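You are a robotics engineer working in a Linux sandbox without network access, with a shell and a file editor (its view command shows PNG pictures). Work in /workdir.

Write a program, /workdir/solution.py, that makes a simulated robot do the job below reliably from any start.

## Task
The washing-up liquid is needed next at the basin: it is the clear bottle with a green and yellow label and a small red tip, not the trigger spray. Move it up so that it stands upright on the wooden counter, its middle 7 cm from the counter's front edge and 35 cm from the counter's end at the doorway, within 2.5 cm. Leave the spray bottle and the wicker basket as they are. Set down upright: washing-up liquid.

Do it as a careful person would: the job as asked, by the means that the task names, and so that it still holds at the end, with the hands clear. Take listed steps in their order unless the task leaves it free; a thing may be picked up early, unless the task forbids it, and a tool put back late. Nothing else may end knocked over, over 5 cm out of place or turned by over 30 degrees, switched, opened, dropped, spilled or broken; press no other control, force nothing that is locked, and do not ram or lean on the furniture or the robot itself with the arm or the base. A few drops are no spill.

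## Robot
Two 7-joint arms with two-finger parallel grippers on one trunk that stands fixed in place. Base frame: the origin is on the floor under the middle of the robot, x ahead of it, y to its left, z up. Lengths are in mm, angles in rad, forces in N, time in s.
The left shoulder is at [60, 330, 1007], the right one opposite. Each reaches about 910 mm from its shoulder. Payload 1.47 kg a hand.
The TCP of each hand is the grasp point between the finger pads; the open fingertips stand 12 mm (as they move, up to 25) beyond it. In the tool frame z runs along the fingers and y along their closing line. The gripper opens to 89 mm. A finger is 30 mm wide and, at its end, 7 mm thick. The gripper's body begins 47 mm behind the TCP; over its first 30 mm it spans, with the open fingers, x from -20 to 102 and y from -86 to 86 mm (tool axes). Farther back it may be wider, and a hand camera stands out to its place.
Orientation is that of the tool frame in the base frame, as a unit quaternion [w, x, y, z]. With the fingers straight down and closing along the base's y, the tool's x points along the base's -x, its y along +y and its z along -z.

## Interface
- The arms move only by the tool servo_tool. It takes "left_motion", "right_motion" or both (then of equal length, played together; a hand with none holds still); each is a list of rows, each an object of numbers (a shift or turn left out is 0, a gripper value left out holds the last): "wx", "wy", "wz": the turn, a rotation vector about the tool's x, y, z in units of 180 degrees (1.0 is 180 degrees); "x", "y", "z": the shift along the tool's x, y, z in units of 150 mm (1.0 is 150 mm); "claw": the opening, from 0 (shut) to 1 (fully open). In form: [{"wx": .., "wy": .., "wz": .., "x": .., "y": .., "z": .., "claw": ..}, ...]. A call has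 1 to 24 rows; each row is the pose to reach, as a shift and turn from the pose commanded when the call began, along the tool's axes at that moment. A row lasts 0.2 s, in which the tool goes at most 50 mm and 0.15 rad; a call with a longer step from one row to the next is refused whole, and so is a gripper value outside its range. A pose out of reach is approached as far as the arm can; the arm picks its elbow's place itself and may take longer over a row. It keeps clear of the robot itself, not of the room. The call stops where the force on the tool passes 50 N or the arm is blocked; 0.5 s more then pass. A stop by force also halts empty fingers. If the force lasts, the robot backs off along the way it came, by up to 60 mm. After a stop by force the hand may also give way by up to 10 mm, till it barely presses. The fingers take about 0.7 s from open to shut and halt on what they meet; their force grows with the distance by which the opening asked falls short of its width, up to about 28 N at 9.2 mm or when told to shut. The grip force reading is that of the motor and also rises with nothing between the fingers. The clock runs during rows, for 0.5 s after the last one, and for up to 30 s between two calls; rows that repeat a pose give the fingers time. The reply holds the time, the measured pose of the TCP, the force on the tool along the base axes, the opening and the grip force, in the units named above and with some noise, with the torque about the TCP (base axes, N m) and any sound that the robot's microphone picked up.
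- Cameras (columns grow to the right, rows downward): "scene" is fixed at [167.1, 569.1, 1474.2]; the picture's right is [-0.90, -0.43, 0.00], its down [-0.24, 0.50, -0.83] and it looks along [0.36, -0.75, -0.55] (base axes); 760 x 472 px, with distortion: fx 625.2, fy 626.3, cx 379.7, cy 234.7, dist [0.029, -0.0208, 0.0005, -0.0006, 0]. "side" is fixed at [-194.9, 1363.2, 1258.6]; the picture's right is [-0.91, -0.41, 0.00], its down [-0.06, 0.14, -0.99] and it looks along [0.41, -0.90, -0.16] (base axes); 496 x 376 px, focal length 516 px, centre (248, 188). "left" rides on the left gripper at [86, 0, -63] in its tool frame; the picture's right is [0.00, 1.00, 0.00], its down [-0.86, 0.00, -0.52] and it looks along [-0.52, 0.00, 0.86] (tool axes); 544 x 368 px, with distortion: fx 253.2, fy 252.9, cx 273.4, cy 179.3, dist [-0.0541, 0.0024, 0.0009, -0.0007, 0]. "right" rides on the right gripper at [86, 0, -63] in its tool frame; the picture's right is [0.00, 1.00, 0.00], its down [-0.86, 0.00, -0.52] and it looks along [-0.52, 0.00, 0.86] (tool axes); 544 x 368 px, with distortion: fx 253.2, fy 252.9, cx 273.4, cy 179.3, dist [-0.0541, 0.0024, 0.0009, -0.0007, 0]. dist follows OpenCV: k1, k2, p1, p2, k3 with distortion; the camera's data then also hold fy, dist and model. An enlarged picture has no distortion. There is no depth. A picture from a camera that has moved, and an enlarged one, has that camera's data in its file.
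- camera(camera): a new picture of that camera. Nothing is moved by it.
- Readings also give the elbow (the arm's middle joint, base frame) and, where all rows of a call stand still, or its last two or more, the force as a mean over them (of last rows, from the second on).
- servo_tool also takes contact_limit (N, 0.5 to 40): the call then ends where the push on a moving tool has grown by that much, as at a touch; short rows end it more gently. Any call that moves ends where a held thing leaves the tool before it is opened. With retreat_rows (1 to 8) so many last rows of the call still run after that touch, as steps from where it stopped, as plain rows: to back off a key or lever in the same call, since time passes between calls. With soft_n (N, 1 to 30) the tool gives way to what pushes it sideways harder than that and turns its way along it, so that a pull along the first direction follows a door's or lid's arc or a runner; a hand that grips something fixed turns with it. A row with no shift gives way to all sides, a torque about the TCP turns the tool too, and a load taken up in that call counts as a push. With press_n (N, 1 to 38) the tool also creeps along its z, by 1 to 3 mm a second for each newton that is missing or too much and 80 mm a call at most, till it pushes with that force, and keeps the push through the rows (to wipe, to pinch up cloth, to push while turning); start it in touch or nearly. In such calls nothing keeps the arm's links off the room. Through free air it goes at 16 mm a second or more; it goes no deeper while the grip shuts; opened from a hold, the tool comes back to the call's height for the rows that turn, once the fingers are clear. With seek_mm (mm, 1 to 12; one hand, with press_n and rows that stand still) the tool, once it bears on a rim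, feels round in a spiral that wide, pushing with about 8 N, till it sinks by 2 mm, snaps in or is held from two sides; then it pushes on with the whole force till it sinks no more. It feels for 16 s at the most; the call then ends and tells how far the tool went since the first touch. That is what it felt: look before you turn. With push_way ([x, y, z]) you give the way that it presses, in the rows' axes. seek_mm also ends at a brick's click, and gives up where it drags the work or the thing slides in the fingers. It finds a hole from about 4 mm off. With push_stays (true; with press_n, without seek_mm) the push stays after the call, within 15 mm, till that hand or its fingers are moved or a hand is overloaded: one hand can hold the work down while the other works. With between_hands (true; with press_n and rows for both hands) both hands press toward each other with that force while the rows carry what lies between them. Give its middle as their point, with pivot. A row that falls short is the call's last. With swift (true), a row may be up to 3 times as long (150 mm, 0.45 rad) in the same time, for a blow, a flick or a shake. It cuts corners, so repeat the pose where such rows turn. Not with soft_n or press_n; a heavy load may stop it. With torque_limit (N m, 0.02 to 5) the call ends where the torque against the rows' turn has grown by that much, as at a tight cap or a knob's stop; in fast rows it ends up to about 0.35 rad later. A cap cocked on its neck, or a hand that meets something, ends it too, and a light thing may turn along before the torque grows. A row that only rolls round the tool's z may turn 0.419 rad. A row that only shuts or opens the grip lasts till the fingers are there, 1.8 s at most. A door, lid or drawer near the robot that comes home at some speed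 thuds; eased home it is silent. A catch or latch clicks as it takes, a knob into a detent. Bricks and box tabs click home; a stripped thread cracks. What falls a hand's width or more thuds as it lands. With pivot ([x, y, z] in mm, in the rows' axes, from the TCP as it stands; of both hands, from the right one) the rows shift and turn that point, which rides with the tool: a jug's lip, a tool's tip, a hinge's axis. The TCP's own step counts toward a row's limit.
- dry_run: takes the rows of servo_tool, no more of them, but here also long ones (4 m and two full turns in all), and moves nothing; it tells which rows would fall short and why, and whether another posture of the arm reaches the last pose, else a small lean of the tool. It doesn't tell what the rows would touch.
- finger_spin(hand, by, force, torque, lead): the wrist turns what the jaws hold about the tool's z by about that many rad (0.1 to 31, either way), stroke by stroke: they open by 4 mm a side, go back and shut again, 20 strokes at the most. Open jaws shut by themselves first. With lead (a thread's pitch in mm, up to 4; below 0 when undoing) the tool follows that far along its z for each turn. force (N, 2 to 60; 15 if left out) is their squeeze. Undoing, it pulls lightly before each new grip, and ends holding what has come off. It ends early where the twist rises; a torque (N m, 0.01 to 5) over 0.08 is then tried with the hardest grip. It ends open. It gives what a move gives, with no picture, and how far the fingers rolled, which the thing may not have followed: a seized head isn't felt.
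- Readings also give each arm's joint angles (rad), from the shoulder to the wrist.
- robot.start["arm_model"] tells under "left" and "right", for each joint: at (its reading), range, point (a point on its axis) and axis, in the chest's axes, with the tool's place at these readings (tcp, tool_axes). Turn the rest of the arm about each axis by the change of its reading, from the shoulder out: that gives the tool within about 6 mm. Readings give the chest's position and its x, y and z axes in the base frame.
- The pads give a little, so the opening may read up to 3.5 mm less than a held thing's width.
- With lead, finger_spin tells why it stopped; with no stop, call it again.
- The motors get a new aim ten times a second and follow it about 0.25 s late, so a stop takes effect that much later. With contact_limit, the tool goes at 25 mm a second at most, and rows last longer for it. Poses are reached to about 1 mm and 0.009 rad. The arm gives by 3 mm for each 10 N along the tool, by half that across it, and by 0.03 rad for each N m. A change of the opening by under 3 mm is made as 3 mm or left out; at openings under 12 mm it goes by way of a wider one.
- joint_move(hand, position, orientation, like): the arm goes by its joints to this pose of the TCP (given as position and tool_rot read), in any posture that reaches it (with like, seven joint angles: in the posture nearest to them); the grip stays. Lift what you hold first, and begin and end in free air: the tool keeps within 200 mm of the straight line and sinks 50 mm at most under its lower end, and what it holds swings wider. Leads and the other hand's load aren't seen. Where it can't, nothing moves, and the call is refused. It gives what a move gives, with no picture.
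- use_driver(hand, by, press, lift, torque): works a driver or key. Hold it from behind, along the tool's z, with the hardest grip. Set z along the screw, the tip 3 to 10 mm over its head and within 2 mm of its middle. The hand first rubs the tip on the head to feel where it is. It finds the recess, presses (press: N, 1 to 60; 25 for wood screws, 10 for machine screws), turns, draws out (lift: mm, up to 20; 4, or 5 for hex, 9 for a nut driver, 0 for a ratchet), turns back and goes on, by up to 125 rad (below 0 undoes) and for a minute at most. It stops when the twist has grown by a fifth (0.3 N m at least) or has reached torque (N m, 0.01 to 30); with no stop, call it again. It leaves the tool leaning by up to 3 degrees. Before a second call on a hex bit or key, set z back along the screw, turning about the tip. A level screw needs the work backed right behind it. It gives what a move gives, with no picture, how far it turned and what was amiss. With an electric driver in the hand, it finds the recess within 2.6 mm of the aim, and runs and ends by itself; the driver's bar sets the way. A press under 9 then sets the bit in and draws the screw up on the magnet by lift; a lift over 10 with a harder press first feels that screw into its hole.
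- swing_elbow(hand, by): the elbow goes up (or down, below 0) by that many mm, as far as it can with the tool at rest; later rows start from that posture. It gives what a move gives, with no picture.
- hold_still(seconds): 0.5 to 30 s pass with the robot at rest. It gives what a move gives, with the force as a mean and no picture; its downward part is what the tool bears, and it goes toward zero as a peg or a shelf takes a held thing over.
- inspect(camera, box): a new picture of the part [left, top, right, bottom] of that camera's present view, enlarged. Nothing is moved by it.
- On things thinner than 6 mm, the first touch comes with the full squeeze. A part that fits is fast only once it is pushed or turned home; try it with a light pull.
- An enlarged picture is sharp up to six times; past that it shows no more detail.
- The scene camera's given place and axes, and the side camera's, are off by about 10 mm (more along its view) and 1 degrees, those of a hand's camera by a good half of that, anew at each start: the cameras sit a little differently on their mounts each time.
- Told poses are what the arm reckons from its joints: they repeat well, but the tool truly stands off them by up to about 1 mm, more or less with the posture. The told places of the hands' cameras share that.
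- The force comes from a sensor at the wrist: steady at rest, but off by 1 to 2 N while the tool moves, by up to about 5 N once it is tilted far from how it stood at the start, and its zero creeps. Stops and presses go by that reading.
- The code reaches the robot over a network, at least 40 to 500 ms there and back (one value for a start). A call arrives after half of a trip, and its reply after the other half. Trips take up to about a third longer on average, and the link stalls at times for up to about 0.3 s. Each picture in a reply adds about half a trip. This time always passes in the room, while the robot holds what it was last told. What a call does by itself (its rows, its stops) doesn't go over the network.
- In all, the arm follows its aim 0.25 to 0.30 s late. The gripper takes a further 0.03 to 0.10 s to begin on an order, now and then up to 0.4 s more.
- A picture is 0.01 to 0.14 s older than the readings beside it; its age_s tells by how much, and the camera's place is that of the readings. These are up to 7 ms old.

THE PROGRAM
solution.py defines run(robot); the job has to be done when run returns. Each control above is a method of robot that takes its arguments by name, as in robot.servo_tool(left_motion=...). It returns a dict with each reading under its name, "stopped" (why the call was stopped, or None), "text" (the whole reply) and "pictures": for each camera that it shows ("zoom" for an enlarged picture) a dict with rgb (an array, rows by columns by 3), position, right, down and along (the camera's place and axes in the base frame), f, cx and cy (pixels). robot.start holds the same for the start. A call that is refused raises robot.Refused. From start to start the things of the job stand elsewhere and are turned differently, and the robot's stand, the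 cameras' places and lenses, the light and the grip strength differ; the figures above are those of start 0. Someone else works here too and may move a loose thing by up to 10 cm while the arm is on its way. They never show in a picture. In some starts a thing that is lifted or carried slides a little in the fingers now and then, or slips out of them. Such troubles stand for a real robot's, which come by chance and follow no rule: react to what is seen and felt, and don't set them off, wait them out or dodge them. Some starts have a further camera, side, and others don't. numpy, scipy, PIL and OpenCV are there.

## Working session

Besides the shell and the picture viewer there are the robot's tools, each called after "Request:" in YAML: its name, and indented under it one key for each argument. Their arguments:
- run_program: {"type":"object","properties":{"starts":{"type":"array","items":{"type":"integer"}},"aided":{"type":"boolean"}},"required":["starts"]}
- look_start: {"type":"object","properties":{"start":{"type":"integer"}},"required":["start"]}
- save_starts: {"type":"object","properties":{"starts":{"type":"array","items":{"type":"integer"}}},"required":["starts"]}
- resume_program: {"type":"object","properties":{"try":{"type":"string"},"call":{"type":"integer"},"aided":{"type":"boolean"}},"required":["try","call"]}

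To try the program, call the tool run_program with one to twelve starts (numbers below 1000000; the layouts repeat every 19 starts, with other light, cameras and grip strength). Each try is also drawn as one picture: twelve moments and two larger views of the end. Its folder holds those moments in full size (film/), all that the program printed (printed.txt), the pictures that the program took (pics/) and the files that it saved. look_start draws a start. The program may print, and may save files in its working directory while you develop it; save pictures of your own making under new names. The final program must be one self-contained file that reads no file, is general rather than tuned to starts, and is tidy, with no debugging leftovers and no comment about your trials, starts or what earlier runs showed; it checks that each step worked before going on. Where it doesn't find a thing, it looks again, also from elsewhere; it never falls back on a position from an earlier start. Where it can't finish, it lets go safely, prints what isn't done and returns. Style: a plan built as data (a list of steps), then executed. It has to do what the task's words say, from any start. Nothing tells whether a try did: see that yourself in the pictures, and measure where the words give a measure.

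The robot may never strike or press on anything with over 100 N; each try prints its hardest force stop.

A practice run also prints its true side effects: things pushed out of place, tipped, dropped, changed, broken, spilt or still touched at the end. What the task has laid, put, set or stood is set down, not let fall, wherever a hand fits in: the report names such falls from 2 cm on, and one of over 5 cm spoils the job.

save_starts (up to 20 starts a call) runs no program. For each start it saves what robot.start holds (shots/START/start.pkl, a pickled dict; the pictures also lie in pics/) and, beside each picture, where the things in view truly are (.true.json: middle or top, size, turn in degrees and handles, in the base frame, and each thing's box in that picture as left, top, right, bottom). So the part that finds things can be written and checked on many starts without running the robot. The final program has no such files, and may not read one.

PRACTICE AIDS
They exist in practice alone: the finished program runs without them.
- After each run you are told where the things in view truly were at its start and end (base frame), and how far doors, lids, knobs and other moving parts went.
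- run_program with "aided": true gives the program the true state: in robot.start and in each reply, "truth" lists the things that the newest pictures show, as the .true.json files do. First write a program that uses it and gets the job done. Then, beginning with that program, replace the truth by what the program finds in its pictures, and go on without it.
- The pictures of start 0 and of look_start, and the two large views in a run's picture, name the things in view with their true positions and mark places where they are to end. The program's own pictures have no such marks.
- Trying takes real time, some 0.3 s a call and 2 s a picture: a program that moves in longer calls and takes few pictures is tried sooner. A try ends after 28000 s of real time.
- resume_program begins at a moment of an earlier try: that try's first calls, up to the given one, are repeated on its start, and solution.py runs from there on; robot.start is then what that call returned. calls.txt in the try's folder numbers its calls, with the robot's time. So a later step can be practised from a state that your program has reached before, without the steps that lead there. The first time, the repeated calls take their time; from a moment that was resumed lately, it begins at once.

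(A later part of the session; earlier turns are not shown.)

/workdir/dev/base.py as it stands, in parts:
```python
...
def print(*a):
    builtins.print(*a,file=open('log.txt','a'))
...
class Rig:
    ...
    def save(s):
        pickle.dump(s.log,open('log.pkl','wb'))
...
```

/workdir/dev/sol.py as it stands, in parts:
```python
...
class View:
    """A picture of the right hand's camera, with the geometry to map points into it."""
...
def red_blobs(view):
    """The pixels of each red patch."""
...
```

```bash
cd /workdir; awk '/^hide/{p=1} p' runs/015_start114/log.txt | grep -v -E 'hold_' | sed -E 's/ T \[[^]]*\]//' | cut -c1-190 | head -30; grep -B7 -A8 '!!' runs/015_start108/log.txt | sed -E 's/ T \[[^]]*\]//; s/ el \[[^]]*\]//' | cut -c1-190
```

```text
hide
    servo 40.9 [752.5, -42.3, 1069.0] F [0.0, 0.3, -2.0] w 24.8 el [220.0, -140.1, 1170.9]   [([757.0, -44.0, 1061.0], 84.0, 0)]
    servo 44.4 [751.7, 13.3, 1069.5] F [0.2, -0.1, -1.5] w 24.8 el [280.8, -152.0, 1098.0]   [([756.0, 11.0, 1062.0], 83.0, 0)]
  = [ 613.7  -45.5 1063.6] [ 548.   -78.9 1063.6] [-4.   1.4 -4.5] [ 0.03  0.47 -0.64]
set it down
    servo 49.0 [752.0, 14.0, 1055.2] F [-0.1, 0.4, -0.5] w 24.8 el [258.1, -138.1, 1116.8]   [([756.0, 12.0, 1047.0], 83.0, 0)]
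  = [ 613.7  -45.5 1063.6] [ 548.   -78.9 1063.6] [-4.   1.4 -4.5] [ 0.03  0.47 -0.64]
let go
    servo 51.7 [752.1, 12.9, 1054.2] F [0.0, 0.0, 0.3] w 48.9 el [256.9, -137.1, 1119.0]   [([756.0, 13.0, 1047.0], 83.0, 0)]
  = [ 613.7  -45.5 1063.6] [ 548.   -78.9 1063.6] [-4.   1.4 -4.5] [ 0.03  0.47 -0.64]
draw back
    servo 53.6 [675.1, 56.9, 1134.1] F [0.1, -0.2, 0.1] w 48.9 el [232.0, -127.0, 1141.0]   [([756.0, 13.0, 1047.0], 83.0, 0)]
  = [ 613.7  -45.5 1063.6] [ 548.   -78.9 1063.6] [-4.   1.4 -4.5] [ 0.03  0.47 -0.64]
check its place
  = [ 613.7  -45.5 1063.6] [ 548.   -78.9 1063.6] [-4.   1.4 -4.5] [ 0.03  0.47 -0.64]
find the bottle 2
    servo 56.0 [426.6, 71.0, 1190.9] F [0.0, 0.3, 0.1] w 48.9 el [18.1, -206.0, 1274.0]   [([756.0, 13.0, 1047.0], 83.0, 0)]
    servo 57.8 [468.9, -34.4, 1182.0] F [0.2, 0.3, -0.1] w 48.9 el [39.0, -267.2, 1297.0]   [([756.0, 13.0, 1047.0], 83.0, 0)]
  = [ 755.    13.4 1062.5] [ 548.   -78.9 1063.6] [-4.   1.4 -4.5] [ 0.03  0.47 -0.64]
close in on the cap 2
    servo 60.7 [648.1, 46.0, 1148.3] F [-0.1, -0.2, 0.2] w 48.9 el [175.9, -125.1, 1189.0]   [([756.0, 13.0, 1047.0], 83.0, 0)]
    servo 62.0 [675.3, 60.3, 1131.8] F [0.4, -0.3, 0.1] w 48.9 el [252.1, -133.9, 1121.9]   [([756.0, 13.0, 1047.0], 83.0, 0)]
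!! Setback('the right hand fell short of its aim')
  = [ 755.6   13.8 1062.6] [ 548.   -78.9 1063.6] [-4.   1.4 -4.5] [ 0.03  0.47 -0.64]
find the bottle 2
    servo 64.5 [427.4, 70.9, 1190.9] F [0.0, -0.8, -0.3] w 48.9 el [9.1, -201.0, 1270.1]   [([756.0, 13.0, 1047.0], 83.0, 0)]
    servo 66.2 [467.4, -34.4, 1181.8] F [0.3, -0.1, -0.1] w 48.9 el [17.3, -247.9, 1290.0]   [([756.0, 13.0, 1047.0], 83.0, 0)]
  = [ 758.1   14.  1060.1] [ 548.   -78.9 1063.6] [-4.   1.4 -4.5] [ 0.03  0.47 -0.64]
close in on the cap 2
    servo 68.3 [651.8, 46.6, 1146.2] F [0.4, -0.1, 0.0] w 48.9 el [177.9, -121.9, 1185.3]   [([756.0, 13.0, 1047.0], 83.0, 0)]
lift the bottle
    servo 51.4 [728.9, -79.6, 1069.9] F [1.4, -2.0, -1.6] w 24.8   [([734.0, -82.0, 1062.0], 82.0, 1)]
    hold_ 52.8 [728.9, -79.7, 1069.9] F [1.2, -1.9, -1.3] w 24.8   [([734.0, -83.0, 1062.0], 82.0, 1)]
  = [ 732.6  -81.7 1063.9] [ 548.5 -129.2 1063.9] [-0.5 -1.1 -2.7] [-0.15 -0.66 -0.06]
hide
    servo 55.2 [754.7, -79.1, 1068.4] F [1.4, -1.7, -1.0] w 24.8   [([760.0, -82.0, 1060.0], 82.0, 0)]
    hold_ 56.7 [754.5, -79.3, 1068.7] F [1.4, -1.7, -1.6] w 24.8   [([759.0, -82.0, 1061.0], 82.0, 0)]
!! Setback('the bottle has slid down in the fingers')
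  = [ 732.6  -81.7 1063.9] [ 548.5 -129.2 1063.9] [-0.5 -1.1 -2.7] [-0.15 -0.66 -0.06]
    hold_ 58.7 [754.5, -79.3, 1068.6] F [1.5, -1.7, -1.5] w 24.8   [([759.0, -82.0, 1061.0], 82.0, 0)]
    servo 61.3 [754.9, -78.5, 1055.3] F [1.4, -2.1, -0.8] w 24.8   [([760.0, -81.0, 1047.0], 82.0, 0)]
    hold_ 62.7 [754.9, -78.6, 1055.3] F [1.0, -1.8, -0.4] w 24.8   [([760.0, -82.0, 1047.0], 82.0, 0)]
    servo 64.9 [754.8, -78.7, 1055.3] F [1.3, -1.8, 0.9] w 48.9   [([760.0, -80.0, 1047.0], 82.0, 0)]
    servo 67.0 [677.5, -34.9, 1135.0] F [1.6, -2.0, 0.3] w 48.9   [([760.0, -80.0, 1047.0], 82.0, 0)]
find the bottle
    servo 69.7 [428.7, 21.8, 1192.2] F [1.4, -2.2, 1.1] w 48.9   [([760.0, -80.0, 1047.0], 82.0, 0)]
```

```bash
cd /workdir && wc -l dev/sol.py && cat dev/sol.py
```

```text
567 dev/sol.py
"""Stand the washing-up liquid at its place on the counter beside the basin.

The right hand does the job, guided by its own camera. It finds the counter's corner at the
doorway and the bottle's red tip, takes the bottle by the collar under that tip, and carries it
just above the wood in short stages, weighing it after each. Lengths are in mm, forces in N.
"""
from collections import namedtuple
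from itertools import combinations, product

import cv2
import numpy as np
from scipy.ndimage import gaussian_filter1d, label, map_coordinates, uniform_filter1d
from scipy.optimize import least_squares
from scipy.spatial.transform import Rotation

UP = np.array([0.0, 0.0, 1.0])

# Where the bottle's middle is to stand, and the miss that is left uncorrected.
FROM_FRONT = 70.0
FROM_END = 350.0
ACCEPTED_MISS = 10.0

# The bottle. Its tip is the middle of the red disc on the cap; the red parts are solids of
# revolution, given as (radius, height over the tip).
TIP_HEIGHT = 212.5
TIP_PARTS = (((4.0, 6.0), (4.0, 2.0)), ((4.0, 3.0), (9.5, 1.0), (9.5, -2.3)), ((6.7, -2.3), (6.7, -11.0)))
COLLAR_RADIUS, COLLAR_BELOW = 12.5, 21.0
COLLAR_WIDTHS = (22.0, 27.5)
LEAST_WEIGHT = 1.2

# The hand comes at the cap from above and from the doorway's side, clear of basket and spray:
# heading from the counter's inward way and dip in degrees, and the TCP's place by the tip.
GRIP_HEADING, GRIP_DIP = -30.0, 42.0
GRIP_SHORT, GRIP_BELOW = 4.4, 8.5
GRIP_OPENING = 0.55
APPROACH = ((25.0, 140.0), (-25.0, 100.0), (15.0, 75.0), (0.0, 65.0))  # (aside, back) along the tool's axes
CARRY_HEIGHT = 14.0
CARRY_STAGE = 22.0
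FREE_STRIP = 110.0
BASKET_CLEARANCE = 60.0

# Postures of the two arms at rest, and places to look from as (position, heading, dip).
LEFT_REST = (340.0, 358.0, 1110.0), -143.0, 90.0
LEFT_JOINTS = (-0.1, -0.65, 0.0, 2.2, 0.0, 1.59, -2.6)
RIGHT_JOINTS = (0.07, -0.49, 0.75, 1.83, -0.11, 1.26, 0.84)
COUNTER_LOOKOUTS = (((350, 10, 1220), 0, 55), ((345, 60, 1235), 0, 56), ((330, 30, 1250), 0, 50))
# These are given from the counter's front edge, from its end, and over its top.
BOTTLE_LOOKOUTS = (((-50, 200, 340), -25, 30), ((-10, 305, 330), -32, 30),
                   ((20, 250, 375), -25, 38), ((-30, 285, 290), -30, 22))

# A worktop's usual height, which only narrows the search, and the drop to its rounded nose.
USUAL_WORKTOP = 850.0
WORKTOP_SPREAD = 60.0
NOSE_DROP = 15.0


def unit(vector):
    return vector / np.linalg.norm(vector, axis=-1, keepdims=True)


def tool_pose(reading, hand):
    w, x, y, z = reading[hand + "_tool_rot"]
    return np.array(reading[hand + "_position"], float), Rotation.from_quat([x, y, z, w]).as_matrix()


def slant(heading, dip):
    """Tool axes with the fingers pointing that way (degrees), closing level, the camera on top."""
    return Rotation.from_euler("ZYZ", [heading, 90 + dip, 180], degrees=True).as_matrix()


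def sample(image, pixels):
    return map_coordinates(image, [pixels[..., 1], pixels[..., 0]], order=1, mode="nearest")


class View:
    """A picture of the right hand's camera, with the geometry to map points into it."""

    def __init__(self, picture, reading, hand="right"):
        self.rgb = cv2.GaussianBlur(np.asarray(picture["rgb"], np.float32), (0, 0), 0.7)
        self.focal = np.array([picture["f"], picture.get("fy", picture["f"])], float)
        self.centre = np.array([picture["cx"], picture["cy"]], float)
        self.dist = np.array(picture.get("dist", np.zeros(5)), float)
        self.tcp, self.tool = tool_pose(reading, hand)
        self.opening = reading[hand + "_width"]
        axes = np.column_stack([picture[name] for name in ("right", "down", "along")])
        self.told_axes = Rotation.from_matrix(axes).as_matrix()
        self.told_offset = (np.array(picture["position"], float) - self.tcp) @ self.told_axes
        self.remount(np.zeros(6))

    def remount(self, mount):
        """Correct the camera's told seat by a shift (mount[:3]) and a turn about the TCP (mount[3:])."""
        self.axes = self.told_axes @ Rotation.from_rotvec(mount[3:]).as_matrix()
        self.place = self.tcp + self.axes @ (self.told_offset + mount[:3])
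        return self

    def project(self, points):
        local = (points - self.place) @ self.axes
        x, y = np.moveaxis(local[..., :2] / np.maximum(local[..., 2:], 1.0), -1, 0)
        k1, k2, p1, p2, k3 = self.dist
        r2 = np.minimum(x * x + y * y, 3.0)
        gain = 1 + r2 * (k1 + r2 * (k2 + r2 * k3))
        bent = np.stack([x * gain + 2 * p1 * x * y + p2 * (r2 + 2 * x * x),
                         y * gain + 2 * p2 * x * y + p1 * (r2 + 2 * y * y)], axis=-1)
        return bent * self.focal + self.centre

    def ray(self, pixel):
        flat = cv2.undistortPoints(((pixel - self.centre) / self.focal).reshape(1, 1, 2), np.eye(3), self.dist)
        return unit(self.axes @ np.append(flat.ravel(), 1.0))

    def shows(self, pixels):
        return np.all((pixels >= 2) & (pixels <= np.array(self.rgb.shape[1::-1]) - 3), axis=-1)


def finger_outline(opening):
    """Points on the fingers' outline as the hand camera sees it, and the outline's way there (tool axes)."""
    inner, outer = opening / 2, opening / 2 + 7
    edges = (((15, outer, -24), (15, outer, 8), 10), ((15, outer - 1, 11), (15, inner + 3, 11), 4),
             ((11, inner, 11.5), (-11, inner, 11.5), 10), ((-15, inner, 7), (-15, inner, -20), 10))
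    points, ways = [], []
    for side, (first, last, count) in product((1, -1), edges):
        first, last = np.multiply(first, (1, side, 1)), np.multiply(last, (1, side, 1))
        points.extend(np.linspace(first, last, count))
        ways.extend([side * unit(last - first)] * count)
    return np.array(points), np.array(ways)


def mount_from_fingers(views):
    """How the camera sits on its mount, from the dark fingers that all views share; None if unclear."""
    view = views[-1].remount(np.zeros(6))
    bright = np.max([each.rgb.max(axis=2) for each in views], axis=0)
    points, ways = finger_outline(view.opening)
    points, ways = view.tcp + points @ view.tool.T, ways @ view.tool.T
    tangent = unit(view.project(points + ways) - view.project(points))
    outward = np.column_stack([-tangent[:, 1], tangent[:, 0]])

    across, along = np.arange(-15, 15.1, 1.5), np.arange(-30, 30.1, 3)
    shifts = np.array(list(product(across, across, along)))
    pixels = view.project(points - (shifts @ view.axes.T)[:, None])
    level = np.log(bright + 10)
    contrast = sample(level, pixels + 3 * outward) - sample(level, pixels - 3 * outward)
    mount = np.append(shifts[np.tanh(contrast).mean(axis=1).argmax()], np.zeros(3))

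    def misfit(trial, edge, clear):
        gaps = ((view.remount(trial).project(points) - edge) * outward).sum(axis=1)
        # The fingers tell little of the camera's pitch, so that is held.
        return np.concatenate([gaps[clear] / 0.7, trial / (10, 10, 10, 0.0001, 0.008, 0.008)])

    for reach in (6, 4, 3):
        offsets = np.arange(-reach, reach, 0.1)[:, None]
        lines = view.remount(mount).project(points)[:, None] + offsets * outward[:, None]
        slope = gaussian_filter1d(sample(bright, lines), 7, axis=1, order=1)
        found = lines[np.arange(len(lines)), slope.argmax(axis=1)], slope.max(axis=1) > 0.4
        fit = least_squares(misfit, mount, args=found, loss="soft_l1", x_scale=[1] * 3 + [0.001] * 3)
        mount = fit.x
    return mount if np.sum(np.abs(fit.fun[:-6]) < 2) > 0.6 * len(points) else None


class Counter(namedtuple("Counter", "corner inward")):
    """The counter top: its front corner at the doorway, and the level way from its front edge to the wall."""

    def point(self, from_front, from_end, height):
        return self.corner + from_front * self.inward + from_end * np.cross(self.inward, UP) + height * UP

    def coordinates(self, point):
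        """How far the point lies from the front edge, from the end, and over the top."""
        return np.array([self.inward, np.cross(self.inward, UP), UP]) @ (point - self.corner)

    def heading(self):
        return np.degrees(np.arctan2(self.inward[1], self.inward[0]))


def counter_in(view, height):
    """The counter as this view shows it if its top lies at that height; None if its corner is not seen."""
    wood = view.rgb[..., 0] - view.rgb[..., 2]

    # The front edge is the line on which most cross-sections turn most sharply into wood.
    xs, ys = np.meshgrid(np.arange(300.0, 750.0), np.arange(-500.0, 600.0, 4))
    pixels = view.project(np.stack([xs, ys, np.full_like(xs, height - NOSE_DROP)], axis=-1))
    rise = gaussian_filter1d(sample(wood, pixels), 2, axis=1, order=1) * view.shows(pixels)
    x, y, strength = xs[0, rise.argmax(axis=1)], ys[:, 0], rise.max(axis=1)
    strong = strength > max(1.0, 0.4 * np.percentile(strength, 85))
    lines = [np.polyfit(y[[i, j]], x[[i, j]], 1) for i, j in combinations(np.flatnonzero(strong)[::4], 2)]
    on_edge = max((strong & (np.abs(np.polyval(line, y) - x) < 3) for line in lines), key=np.sum, default=[])
    unbroken = np.flatnonzero(uniform_filter1d(np.array(on_edge, float), 9) > 0.5)
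    if len(unbroken) < 50:
        return None
    line = np.polyfit(y[on_edge], x[on_edge], 1)

    # The doorway is on the left: there the strip of wood just behind that edge breaks off.
    last = y[unbroken[-1]]
    rough = Counter(np.array([np.polyval(line, last), last, height]), unit(np.array([1.0, -line[0], 0.0])))
    lengths = np.arange(-45.0, 46.0)
    pixels = view.project(np.array([[rough.point(depth, length, 0) for length in lengths] for depth in range(8, 20, 2)]))
    strip = sample(wood, pixels).mean(axis=0)
    fingertip_row = view.project(view.tcp + finger_outline(view.opening)[0] @ view.tool.T)[:, 1].min()
    in_the_open = view.shows(pixels).all() and pixels[..., 1].max() < fingertip_row
    if not in_the_open or strip[:15].mean() > 0.6 * strip[-15:].mean():
        return None
    end = lengths[gaussian_filter1d(strip, 2, order=1).argmax()]
    return Counter(rough.point(0, end, 0), rough.inward)


def basket_side(view, counter):
    """How far from the counter's end the basket's dark foot reaches; 0 if it is not seen."""
    lengths = np.arange(0.0, FROM_END)

    def brightness(depths):
        points = np.array([[counter.point(depth, length, 0) for length in lengths] for depth in depths])
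        return uniform_filter1d(sample(view.rgb[..., 0], view.project(points)).mean(axis=0), 7)

    runs, count = label(brightness(range(34, 48, 2)) < 0.5 * np.median(brightness(range(8, 20, 2))))
    foot = max((lengths[runs == i + 1] for i in range(count)), key=len, default=[])
    return foot[-1] if len(foot) > 80 else 0.0


def red_blobs(view):
    """The pixels of each red patch."""
    red, green, blue = np.moveaxis(view.rgb, -1, 0)
    core = (green < 0.42 * red) & (blue < 0.45 * red) & (red > 45)
    mask = cv2.dilate(core.astype(np.uint8), np.ones((5, 5))) & (np.maximum(green, blue) < 0.55 * red)
    count, labels, stats, _ = cv2.connectedComponentsWithStats(mask)
    return [np.argwhere(labels == i)[:, ::-1] for i in range(1, count) if stats[i, cv2.CC_STAT_AREA] >= 25]


def tip_pixels(view, tip):
    """The pixels that the red parts cover if the bottle stands upright with its tip there."""
    angles = np.linspace(0, 2 * np.pi, 24, endpoint=False)
    ring = np.column_stack([np.cos(angles), np.sin(angles), np.zeros_like(angles)])
    half_pixel = 0.5 * np.linalg.norm(tip - view.place) / view.focal[0]
    parts = [view.project(np.vstack([tip + (radius - half_pixel) * ring + rise * UP for radius, rise in part]))
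             for part in TIP_PARTS]
    canvas = np.zeros(view.rgb.shape[:2], np.uint8)
    for part in parts:
        cv2.fillConvexPoly(canvas, cv2.convexHull(np.rint(16 * part).astype(np.int32)), 1, shift=4)
    return np.argwhere(canvas)[:, ::-1]


def match_tip(view, blob, tip):
    """How well a blob has the tip's size and shape (0 to 1), and the pixel at which it puts the tip."""
    model = tip_pixels(view, tip)
    if not len(model) or not view.shows(blob).all():
        return 0.0, None
    shift = blob.mean(axis=0) - model.mean(axis=0)
    shared = len(set(map(tuple, blob)) & set(map(tuple, model + np.rint(shift).astype(int))))
    return shared / (len(blob) + len(model) - shared), view.project(tip) + shift


def has_collar(view, blob, tip):
    """Whether the side of the cap under this red blob is white."""
    toward = unit((view.place - tip) * (1, 1, 0))
    pixel = view.project(tip + COLLAR_RADIUS * toward - COLLAR_BELOW * UP)
    colour = np.array([sample(plane, pixel[None])[0] for plane in np.moveaxis(view.rgb, -1, 0)])
    return colour.min() > 0.6 * max(colour.max(), view.rgb[blob[:, 1], blob[:, 0], 0].mean())


def crossing(views, pixels):
    """The point nearest to the rays through these pixels."""
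    across = [np.eye(3) - np.outer(ray, ray) for ray in (view.ray(pixel) for view, pixel in zip(views, pixels))]
    return np.linalg.lstsq(sum(across), sum(part @ view.place for part, view in zip(across, views)), rcond=None)[0]


def tip_in(views, counter):
    """The bottle's tip and its pixels in two views, or None: the red thing of the right height, size and shape."""
    best, found = 0.5, None
    for blobs in product(*map(red_blobs, views)):
        pixels = [blob.mean(axis=0) for blob in blobs]
        point = crossing(views, pixels)
        miss = max(np.linalg.norm(view.project(point) - pixel) for view, pixel in zip(views, pixels))
        if miss > 5 or abs(point[2] - counter.corner[2] - TIP_HEIGHT) > WORKTOP_SPREAD:
            continue
        scores, pixels = zip(*(match_tip(view, blob, point) for view, blob in zip(views, blobs)))
        if min(scores) > best and all(has_collar(view, blob, point) for view, blob in zip(views, blobs)):
            best, found = min(scores), (crossing(views, pixels), pixels)
    return found


def blob_at(view, tip, reach):
    """The blob that shows the tip within reach (mm) of where it is expected, and the tip's pixel."""
    reach *= view.focal[0] / np.linalg.norm(tip - view.place)
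    for blob in red_blobs(view):
        score, pixel = match_tip(view, blob, tip)
        if score > 0.5 and np.linalg.norm(pixel - view.project(tip)) < reach:
            return blob, pixel
    raise Setback("the bottle's tip is not where it was")


class Track:
    """Sightings of the standing bottle's tip. Together they give its place and the camera's turn."""

    def __init__(self, views, pixels, tip, mount):
        self.sightings = list(zip(views, pixels))
        self.tip, self.mount, self.first_mount = tip, mount, mount

    def add(self, view):
        self.sightings.append((view, blob_at(view.remount(self.mount), self.tip, 10)[1]))

        def misfit(trial):
            mount = np.append(self.mount[:3], trial[3:])
            gaps = [each.remount(mount).project(trial[:3]) - pixel for each, pixel in self.sightings]
            return np.append(np.ravel(gaps), 50 * (trial[3:] - self.first_mount[3:]))

        fit = least_squares(misfit, np.append(self.tip, self.mount[3:]), x_scale=[1] * 3 + [0.01] * 3)
        if np.abs(fit.fun).max() > 3:
            raise Setback("the views of the bottle disagree")
        self.tip, self.mount = fit.x[:3], np.append(self.mount[:3], fit.x[3:])


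class Setback(Exception):
    """A step did not work."""


class Job:
    """The robot, what it has learnt of the scene, and the steps of the plan."""

    def __init__(self, robot):
        self.robot, self.reading = robot, robot.start
        self.mount = self.finger_mount = np.zeros(6)
        self.counter = self.counter_view = self.track = None
        self.at_bottle = self.gripping = False
        self.empty_force = self.grip_height = self.held_tip = self.held_area = None

    # Moving and sensing

    def pose(self, hand="right"):
        return tool_pose(self.reading, hand)

    def servo(self, position, axes, hand="right", opening=None, step=35.0, rest=0, **options):
        """Go in a straight line to a pose, in rows of at most step mm, and stay there for rest rows."""
        here, facing = self.pose(hand)
        shift, turn = (position - here) @ facing, Rotation.from_matrix(facing.T @ axes).as_rotvec()
        count = int(np.ceil(max(1, np.linalg.norm(shift) / step, np.linalg.norm(turn) / 0.13)))
        parts = [min(1.0, i / count) for i in range(1, count + rest + 1)]
        rows = [dict(zip(("x", "y", "z", "wx", "wy", "wz"), (part * np.append(shift / 150, turn / np.pi)).tolist()))
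                for part in parts]
        if opening is not None:
            rows = [dict(row, claw=opening) for row in rows]
        self.reading = self.robot.servo_tool(**{hand + "_motion": rows}, **options)

    def go(self, position, axes, hand="right", **options):
        self.servo(position, axes, hand, **options)
        self.check_arrival(position, hand)

    def swing(self, hand, place, joints):
        position, axes = np.array(place[0], float), slant(*place[1:])
        orientation = np.roll(Rotation.from_matrix(axes).as_quat(), 1)
        self.reading = self.robot.joint_move(
            hand=hand, position=position.tolist(), orientation=orientation.tolist(), like=list(joints))
        self.check_arrival(position, hand)

    def check_arrival(self, position, hand):
        if self.reading["stopped"]:
            raise Setback(self.reading["stopped"])
        if np.linalg.norm(self.pose(hand)[0] - position) > 8:
            raise Setback(f"the {hand} hand fell short of its aim")

    def set_fingers(self, opening):
        self.reading = self.robot.servo_tool(right_motion=[{"claw": opening}] * 4)

    def upward_force(self):
        self.reading = self.robot.hold_still(seconds=0.5)
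        return self.reading["right_ft_force"][2]

    def bears_bottle(self):
        return self.empty_force - self.upward_force() > LEAST_WEIGHT

    def look(self):
        return View(self.robot.camera(camera="right")["pictures"]["right"], self.reading).remount(self.mount)

    def look_from(self, lookout, **options):
        place, heading, dip = lookout
        self.go(self.counter.point(*place), slant(self.counter.heading() + heading, dip), **options)
        return self.look()

    def grip_pose(self, tip, aside=0.0, back=0.0):
        axes = slant(self.counter.heading() + GRIP_HEADING, GRIP_DIP)
        ahead = np.cross(axes[:, 1], -UP)
        return tip - GRIP_SHORT * ahead - GRIP_BELOW * UP + axes @ (0, aside, -back), axes

    def goal(self):
        """Where the tip is when the bottle stands at its place."""
        return self.counter.point(FROM_FRONT, FROM_END, TIP_HEIGHT)

    def lower(self):
        """Lower the bottle gently to the level it was taken from; tell whether something bears it now."""
        for depth in (1.0, 4.0, 8.0):
            if not self.bears_bottle():
                return True
            position, axes = self.pose()
            position[2] = self.grip_height - depth
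            self.servo(position, axes, step=2, contact_limit=2.5)
        return not self.bears_bottle()

    def check_hold(self):
        if not self.bears_bottle():
            raise Setback("the bottle's weight has left the hand")
        view = self.look()
        tip = view.tcp + view.tool @ self.held_tip
        area = len(blob_at(view, tip, 6)[0])
        if np.linalg.norm(tip - view.place) * (np.sqrt(self.held_area / area) - 1) > 6:
            raise Setback("the bottle has slid down in the fingers")

    # The steps

    def park_left_arm(self):
        position, axes = self.pose("left")
        self.go(np.array([LEFT_REST[0][0] - 10, position[1], max(position[2], LEFT_REST[0][2] + 10)]), axes, "left")
        self.swing("left", LEFT_REST, LEFT_JOINTS)

    def raise_right_hand(self):
        self.swing("right", COUNTER_LOOKOUTS[0], RIGHT_JOINTS)

    def find_counter(self):
        """Look for a view of the counter's corner, if possible one that also shows the basket's foot."""
        self.counter = None
        for position, heading, dip in COUNTER_LOOKOUTS:
            self.go(np.array(position, float), slant(heading, dip), opening=1.0, rest=2)
            view = self.look()
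            counter = counter_in(view, USUAL_WORKTOP)
            if counter is not None:
                self.counter, self.counter_view = counter, view
                if basket_side(view, counter) > 0:
                    return
        if self.counter is None:
            raise Setback("the counter's corner is not in sight")

    def calibrate_camera(self):
        views = [self.counter_view]
        for lookout in BOTTLE_LOOKOUTS:
            views.append(self.look_from(lookout, opening=1.0))
            mount = mount_from_fingers(views) if len(views) >= 3 else None
            if mount is not None:
                self.mount = self.finger_mount = mount
                return
        raise Setback("the fingers' outline is not clear")

    def find_bottle(self):
        earlier = []
        for lookout in BOTTLE_LOOKOUTS:
            view = self.look_from(lookout)
            for other in reversed(earlier):
                found = tip_in((other, view), self.counter)
                if found is not None:
                    self.track = Track((other, view), found[1], found[0], self.finger_mount)
                    return
            earlier.append(view)
        raise Setback("no upright bottle with a red tip is in sight")

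    def close_in(self):
        for aside, back in APPROACH:
            self.go(*self.grip_pose(self.track.tip, aside, back), opening=GRIP_OPENING)
            self.track.add(self.look())
        self.mount = self.track.mount

    def measure_counter(self):
        """The bottle has now given the counter's height, and the camera's seat is known."""
        counter = counter_in(self.counter_view.remount(self.mount), self.track.tip[2] - TIP_HEIGHT)
        if counter is None:
            raise Setback("the counter's corner is not clear")
        self.counter = counter

    def grip(self):
        self.at_bottle = True
        self.go(*self.grip_pose(self.track.tip), contact_limit=4)
        self.empty_force = self.upward_force()
        view = self.look()
        blob_at(view, self.track.tip, 4)
        self.gripping, self.grip_height = True, view.tcp[2]
        self.set_fingers(0.0)
        if not COLLAR_WIDTHS[0] < self.reading["right_width"] < COLLAR_WIDTHS[1]:
            raise Setback("the fingers did not close on the collar")
        self.held_tip = (self.track.tip - view.tcp) @ view.tool
        self.held_area = len(blob_at(self.look(), self.track.tip, 6)[0])

    def lift(self):
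        self.go(*self.grip_pose(self.track.tip + CARRY_HEIGHT * UP), step=5)
        self.check_hold()

    def carry(self):
        """Sideways clear of the basket, straight out to the free strip in front, then to the place."""
        depth, length, _ = self.counter.coordinates(self.track.tip)
        lane = max(length, basket_side(self.counter_view, self.counter) + BASKET_CLEARANCE)
        route = np.array([(depth, length), (depth, lane), (min(depth, FREE_STRIP), lane), (FROM_FRONT, FROM_END)])
        for start, end in zip(route, route[1:]):
            stages = int(np.ceil(np.linalg.norm(end - start) / CARRY_STAGE))
            for place in np.linspace(start, end, stages + 1)[1:]:
                self.go(*self.grip_pose(self.counter.point(*place, TIP_HEIGHT + CARRY_HEIGHT)), step=8)
                self.check_hold()

    def set_down(self):
        if not self.lower():
            raise Setback("the counter did not take the bottle's weight")

    def let_go(self):
        self.set_fingers(GRIP_OPENING)
        if self.reading["right_width"] < COLLAR_WIDTHS[1] + 10:
            raise Setback("the fingers did not open")
        self.gripping = False

    def draw_back(self):
        position, axes = self.pose()
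        self.go(position - 120 * axes[:, 2], axes, step=20)
        self.at_bottle = False

    def check_place(self):
        self.find_bottle()
        miss = self.track.tip - self.goal()
        if np.linalg.norm(miss[:2]) > ACCEPTED_MISS or abs(miss[2]) > 15:
            raise Setback(f"the bottle stands {np.linalg.norm(miss):.0f} mm from its place")

    def withdraw(self):
        place, heading, dip = BOTTLE_LOOKOUTS[0]
        self.go(self.counter.point(*place), slant(self.counter.heading() + heading, dip))

    def make_safe(self):
        """After a setback: leave the bottle standing, here or else where it was taken, with the hand off it."""
        if self.gripping:
            if not self.lower():
                self.go(*self.grip_pose(self.track.tip + CARRY_HEIGHT * UP), step=15)
                self.lower()
            self.let_go()
        if self.at_bottle:
            self.draw_back()


# A step that fails sends the plan back to retry_from, until it has failed as often as it may be tried.
Step = namedtuple("Step", "name action retry_from tries")
PLAN = [
    Step("park the left arm", Job.park_left_arm, "park the left arm", 2),
    Step("raise the right hand", Job.raise_right_hand, "raise the right hand", 2),
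    Step("find the counter", Job.find_counter, "find the counter", 2),
    Step("calibrate the camera", Job.calibrate_camera, "find the counter", 2),
    Step("find the bottle", Job.find_bottle, "find the bottle", 3),
    Step("close in on the cap", Job.close_in, "find the bottle", 6),
    Step("measure the counter", Job.measure_counter, "find the counter", 3),
    Step("grip the collar", Job.grip, "find the bottle", 5),
    Step("lift the bottle", Job.lift, "find the bottle", 10),
    Step("carry it to its place", Job.carry, "find the bottle", 15),
    Step("set it down", Job.set_down, "find the counter", 2),
    Step("let go", Job.let_go, "find the bottle", 2),
    Step("draw back", Job.draw_back, "check its place", 2),
    Step("check its place", Job.check_place, "find the bottle", 4),
    Step("withdraw the hand", Job.withdraw, "withdraw the hand", 2),
]


def run(robot):
    job, names = Job(robot), [step.name for step in PLAN]
    index, failures = 0, []
    while index < len(PLAN):
        step = PLAN[index]
        try:
            step.action(job)
            index += 1
        except (Setback, robot.Refused) as trouble:
            print(f"Could not {step.name}: {trouble}")
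            failures.append(step.name)
            go_on = failures.count(step.name) < step.tries
            index = names.index(step.retry_from)
            try:
                job.make_safe()
            except (Setback, robot.Refused) as further:
                print(f"Could not get clear of the bottle: {further}")
                go_on = False
            if not go_on:
                print("Not done: " + ", ".join(names[index:]) + ".")
                return
    print("The washing-up liquid stands at its place.")
```

```bash
cd /workdir && cat dev/x3.py; echo ------; cat dev/tail.py; echo ------; cat dev/t7.py; ls runs | tail -30
```

```text
def _all_counter(job):
    for position, heading, dip in COUNTER_LOOKOUTS + COUNTER_LOOKOUTS[:1]:
        job.go(np.array(position, float), slant(heading, dip), opening=1.0, rest=2)
        v = job.look(); c = counter_in(v, 848.)
        print("counter", c and (c.point(70, 350, 0).round(), float(basket_side(v, c))))

def _hide(job):
    t = job.track.tip; e = job.counter.point(279, 0, 0)
    a = np.array([e[0], t[1], t[2]]); b = a + [0, 62, 0]
    for p in (a, b):
        job.go(*job.grip_pose(p + CARRY_HEIGHT * UP), step=8); job.check_hold()
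def _again(tag, steps):
    return [s._replace(name=s.name + tag, retry_from=s.retry_from + tag if s.retry_from != "find the counter" else s.retry_from) for s in steps]
_base = list(PLAN)
PLAN[:] = _base[:2] + [Step('allc', _all_counter, 'allc', 1)] + _base[2:9] + [Step("hide", _hide, "find the bottle", 2)] + _base[10:13] + [Step("check its place", lambda j: 0, "", 1)] + _again(" 2", _base[4:])
------


import pickle as _pk, builtins as _bi
_run = run
def run(robot):
    log = []
    f = open("log.txt", "w")
    def P(*a): _bi.print(*a, file=f); f.flush()
    def tr(r):
        T = r.get("truth") or []
        return [(t["centre"], t["yaw"], t["tilt"]) for t in T if t["name"] == "washing-up liquid cap"]
    class Spy:
        start, Refused = robot.start, robot.Refused
        def __getattr__(s, n):
            def call(**k):
                r = getattr(robot, n)(**k)
                if n == "camera":
                    log.append((state["step"], "right", r["pictures"]["right"], state["last"], r.get("truth")))
                else:
                    state["last"] = {a: b for a, b in r.items() if a != "pictures"}
                    P("   ", n[:5], r["time"], r["right_position"], "F", r["right_ft_force"], "T", r["right_ft_torque"], "w", r["right_width"], "el", r["right_elbow"], r["stopped"] or "", [l for l in r["text"].split("\n") if "leant" in l or "ound" in l] or "", tr(r) or "")
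                return r
            return call
    state = {"step": "", "last": None}
    def wrap(st):
        def act(job):
            state["step"] = st.name; P(st.name)
            try:
                st.action(job)
            except Exception as e:
                P("!!", repr(e)); raise
            finally:
                P("  =", job.track and job.track.tip.round(1), job.counter and job.goal().round(1), job.mount[:3].round(1), np.degrees(job.mount[3:]).round(2))
        return st._replace(action=act)
    PLAN[:] = [wrap(s) for s in PLAN]
    try:
        _run(Spy())
    finally:
        _pk.dump(log, open("log.pkl", "wb"))
------
import sys,re; sys.path.insert(0,'/workdir/dev')
import sol
from sol import *
import pickle,glob,json
np.set_printoptions(precision=1,suppress=True,linewidth=170)
src=open('/workdir/dev/sol.py').read()
ns={}; exec(src.replace("return mount if np.sum(np.abs(fit.fun[:-6]) < 2) > 0.6 * len(points) else None","return mount, np.sum(np.abs(fit.fun[:-6]) < 2)/len(points)"),ns)
for d in sorted(glob.glob(sys.argv[1])):
    L=pickle.load(open(d+'/log.pkl','rb')); txt=open(d+'/log.txt').read()
    V=[(e[0],View(e[2],e[3])) for e in L]
    m,good=ns['mount_from_fingers']([v for k,v in V[:3]])
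    for k,v in V: v.remount(m)
    fb=[v for k,v in V if k=='find the bottle'][:2]
    tip=np.array(re.search(r'close in on the cap\n(?:    .*\n)+  = \[(.*?)\]',txt).group(1).split(),float)
    iou=[max(match_tip(v,b,tip)[0] for b in red_blobs(v) if np.linalg.norm(b.mean(0)-v.project(tip))<25) for v in fb+[v for k,v in V if k in('close in on the cap','grip the collar')][:6]]
    held=[v for k,v in V if k in('lift the bottle','carry it to its place')]
    a=lambda v:max(map(len,red_blobs(v)))
    a0=a([v for k,v in V if k=='grip the collar'][1]); sl=np.array([92*(np.sqrt(a0/a(v))-1) for v in held])
    F=[(l,float(re.search(r'F \[.*?, .*?, (.*?)\]',l).group(1))) for l in txt.split('set it down')[0].split('\n') if 'hold_' in l]
    w=np.array([F[0][1]-f for l,f in F[1:]])
    el=min(float(x) for x in re.findall(r'el \[.*?, (.*?),',txt.split('find the counter')[1]))
    print(d[-8:],m[:3],round(good,2),'tipz',tip[2],'iou',np.round(iou,2).tolist(),'slide',sl.min().round(1),sl.max().round(1),'wt',w.min().round(1),w.max().round(1),'el',el)
007_start0
007_start16
007_start17
007_start18
007_start2
007_start31
008_start0
008_start16
008_start17
008_start18
011_start102
011_start103
011_start105
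011_start107
011_start109
011_start111
011_start113
011_start115
011_start118
011_start123
011_start124
011_start131
012_start107
012_start109
012_start131
013_start108
013_start116
014_start108
015_start108
015_start114
```

```bash
cd /workdir && grep -n -B12 -A6 '!!' runs/015_start108/log.txt | cut -c1-230 | head -80; cat > dev/t8.py <<'E'
import sys; sys.path.insert(0,'/workdir/dev')
from sol import *
import pickle
from PIL import Image
L=pickle.load(open('runs/015_start108/log.pkl','rb'))
ims=[]
for i,e in enumerate(L):
    if e[0] in('grip the collar','lift the bottle','hide'):
        v=View(e[2],e[3]); b=sorted(red_blobs(v),key=len)[::-1]
        print(i,e[0],e[3]['right_position'],[len(x) for x in b][:3], b[0].mean(0).round(1))
        c=b[0].mean(0).astype(int)
        im=np.array(e[2]['rgb']).astype(np.uint8); m=im.copy(); m[b[0][:,1],b[0][:,0]]=(0,255,0)
        ims.append(np.vstack([x[c[1]-60:c[1]+60,c[0]-60:c[0]+60] for x in(im,m)]))
Image.fromarray(np.hstack(ims[:8])).resize((120*len(ims[:8])*3//2,360)).save('/tmp/a.png')
E
python3 dev/t8.py
```

```text
33-grip the collar
34-    servo 44.9 [728.1, -79.8, 1054.9] F [1.3, -1.6, 0.7] T [0.21, 0.2, 0.09] w 48.9 el [182.0, -144.1, 1205.1]   [([733.0, -81.0, 1047.0], 82.0, 0)]
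35-    hold_ 46.2 [728.0, -80.0, 1055.3] F [1.2, -1.8, 0.7] T [0.23, 0.18, 0.11] w 48.9 el [182.0, -144.1, 1205.1]   [([733.0, -81.0, 1047.0], 82.0, 0)]
36-    servo 49.1 [728.2, -79.9, 1055.2] F [1.4, -1.4, 1.1] T [0.26, 0.26, 0.09] w 24.8 el [182.2, -143.1, 1202.9]   [([733.0, -83.0, 1047.0], 82.0, 0)]
37-  = [ 732.6  -81.7 1063.9] [ 548.5 -129.2 1063.9] [-0.5 -1.1 -2.7] [-0.15 -0.66 -0.06]
38-lift the bottle
39-    servo 51.4 [728.9, -79.6, 1069.9] F [1.4, -2.0, -1.6] T [0.26, 0.2, 0.12] w 24.8 el [183.0, -148.9, 1207.9]   [([734.0, -82.0, 1062.0], 82.0, 1)]
40-    hold_ 52.8 [728.9, -79.7, 1069.9] F [1.2, -1.9, -1.3] T [0.25, 0.21, 0.12] w 24.8 el [183.1, -147.9, 1208.2]   [([734.0, -83.0, 1062.0], 82.0, 1)]
41-  = [ 732.6  -81.7 1063.9] [ 548.5 -129.2 1063.9] [-0.5 -1.1 -2.7] [-0.15 -0.66 -0.06]
42-hide
43-    servo 55.2 [754.7, -79.1, 1068.4] F [1.4, -1.7, -1.0] T [0.25, 0.25, 0.1] w 24.8 el [208.8, -147.9, 1189.1]   [([760.0, -82.0, 1060.0], 82.0, 0)]
44-    hold_ 56.7 [754.5, -79.3, 1068.7] F [1.4, -1.7, -1.6] T [0.22, 0.19, 0.1] w 24.8 el [208.8, -147.9, 1189.1]   [([759.0, -82.0, 1061.0], 82.0, 0)]
45:!! Setback('the bottle has slid down in the fingers')
46-  = [ 732.6  -81.7 1063.9] [ 548.5 -129.2 1063.9] [-0.5 -1.1 -2.7] [-0.15 -0.66 -0.06]
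47-    hold_ 58.7 [754.5, -79.3, 1068.6] F [1.5, -1.7, -1.5] T [0.23, 0.21, 0.09] w 24.8 el [208.8, -147.9, 1189.1]   [([759.0, -82.0, 1061.0], 82.0, 0)]
48-    servo 61.3 [754.9, -78.5, 1055.3] F [1.4, -2.1, -0.8] T [0.26, 0.21, 0.14] w 24.8 el [207.9, -145.0, 1187.0]   [([760.0, -81.0, 1047.0], 82.0, 0)]
49-    hold_ 62.7 [754.9, -78.6, 1055.3] F [1.0, -1.8, -0.4] T [0.25, 0.18, 0.13] w 24.8 el [207.9, -145.0, 1187.0]   [([760.0, -82.0, 1047.0], 82.0, 0)]
50-    servo 64.9 [754.8, -78.7, 1055.3] F [1.3, -1.8, 0.9] T [0.24, 0.2, 0.11] w 48.9 el [209.0, -144.9, 1186.2]   [([760.0, -80.0, 1047.0], 82.0, 0)]
51-    servo 67.0 [677.5, -34.9, 1135.0] F [1.6, -2.0, 0.3] T [0.23, 0.18, 0.11] w 48.9 el [156.0, -148.0, 1222.1]   [([760.0, -80.0, 1047.0], 82.0, 0)]
13 grip the collar [728.0, -80.0, 1055.3] [2942, 2054, 844] [459.3  66.9]
14 grip the collar [728.2, -79.9, 1055.2] [2879, 2050, 855] [458.   66.7]
15 lift the bottle [728.9, -79.7, 1069.9] [1999, 1930, 563] [432.3  97.5]
16 hide [754.5, -79.3, 1068.7] [2659, 1770, 860] [486.5 154.4]
23 grip the collar [756.0, -77.8, 1053.1] [2382, 2152, 1453] [506.4 134. ]
24 grip the collar [756.0, -77.8, 1053.0] [2382, 1829, 1464] [506.3 133.9]
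25 lift the bottle [755.3, -78.3, 1066.1] [2598, 1878, 897] [490.4 152.2]
26 hide [752.2, -78.9, 1066.1] [2665, 1936, 910] [486.4 148.2]
27 hide [752.3, -17.5, 1066.6] [1825, 853, 131] [278.4 269.8]
```

View /tmp/a.png

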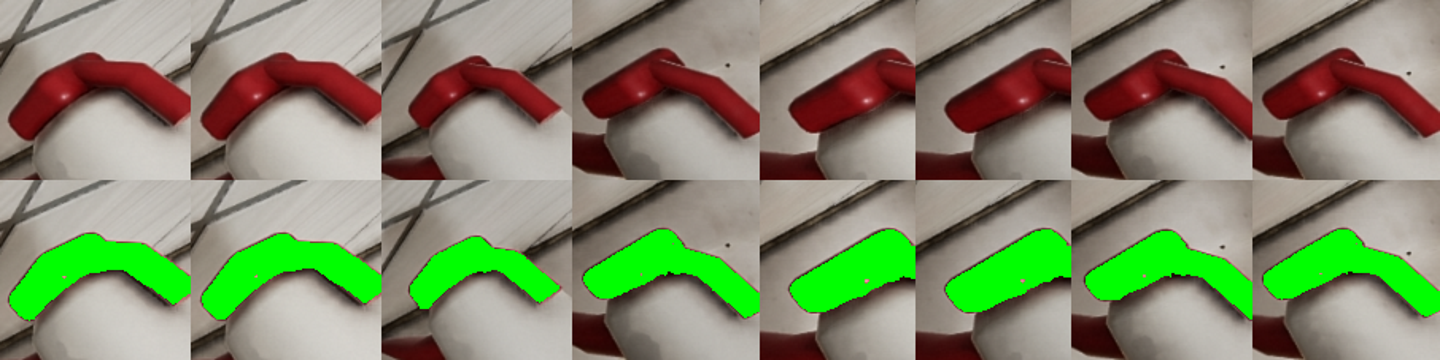

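```bash
cd /workdir && cat > dev/t8.py <<'E'
import sys; sys.path.insert(0,'/workdir/dev')
from sol import *
import pickle
from PIL import Image
L=pickle.load(open('runs/015_start108/log.pkl','rb'))
ims=[]
for i,e in enumerate(L):
    if e[0] in('grip the collar','lift the bottle','hide'):
        v=View(e[2],e[3]); b=sorted(red_blobs(v),key=lambda b:np.linalg.norm(b.mean(0)-(278,268)))
        print(i,e[0],e[3]['right_position'],len(b[0]), b[0].mean(0).round(1))
        c=np.array([278,268])
        im=np.array(e[2]['rgb']).astype(np.uint8); m=im.copy(); m[b[0][:,1],b[0][:,0]]=(0,255,0)
        ims.append(np.vstack([x[c[1]-50:c[1]+50,c[0]-50:c[0]+50] for x in(im,m)]))
Image.fromarray(np.hstack(ims[:9])).resize((100*len(ims[:9])*9//5,360)).save('/tmp/a.png')
E
python3 dev/t8.py
```

```text
13 grip the collar [728.0, -80.0, 1055.3] 2054 [272.1 272. ]
14 grip the collar [728.2, -79.9, 1055.2] 2050 [276.8 269. ]
15 lift the bottle [728.9, -79.7, 1069.9] 1930 [277.3 268.5]
16 hide [754.5, -79.3, 1068.7] 1770 [277.2 267.8]
23 grip the collar [756.0, -77.8, 1053.1] 2152 [276.8 272.3]
24 grip the collar [756.0, -77.8, 1053.0] 1829 [277.7 269.7]
25 lift the bottle [755.3, -78.3, 1066.1] 1878 [277.7 270. ]
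26 hide [752.2, -78.9, 1066.1] 1936 [277.2 270.5]
27 hide [752.3, -17.5, 1066.6] 1825 [278.4 269.8]
```

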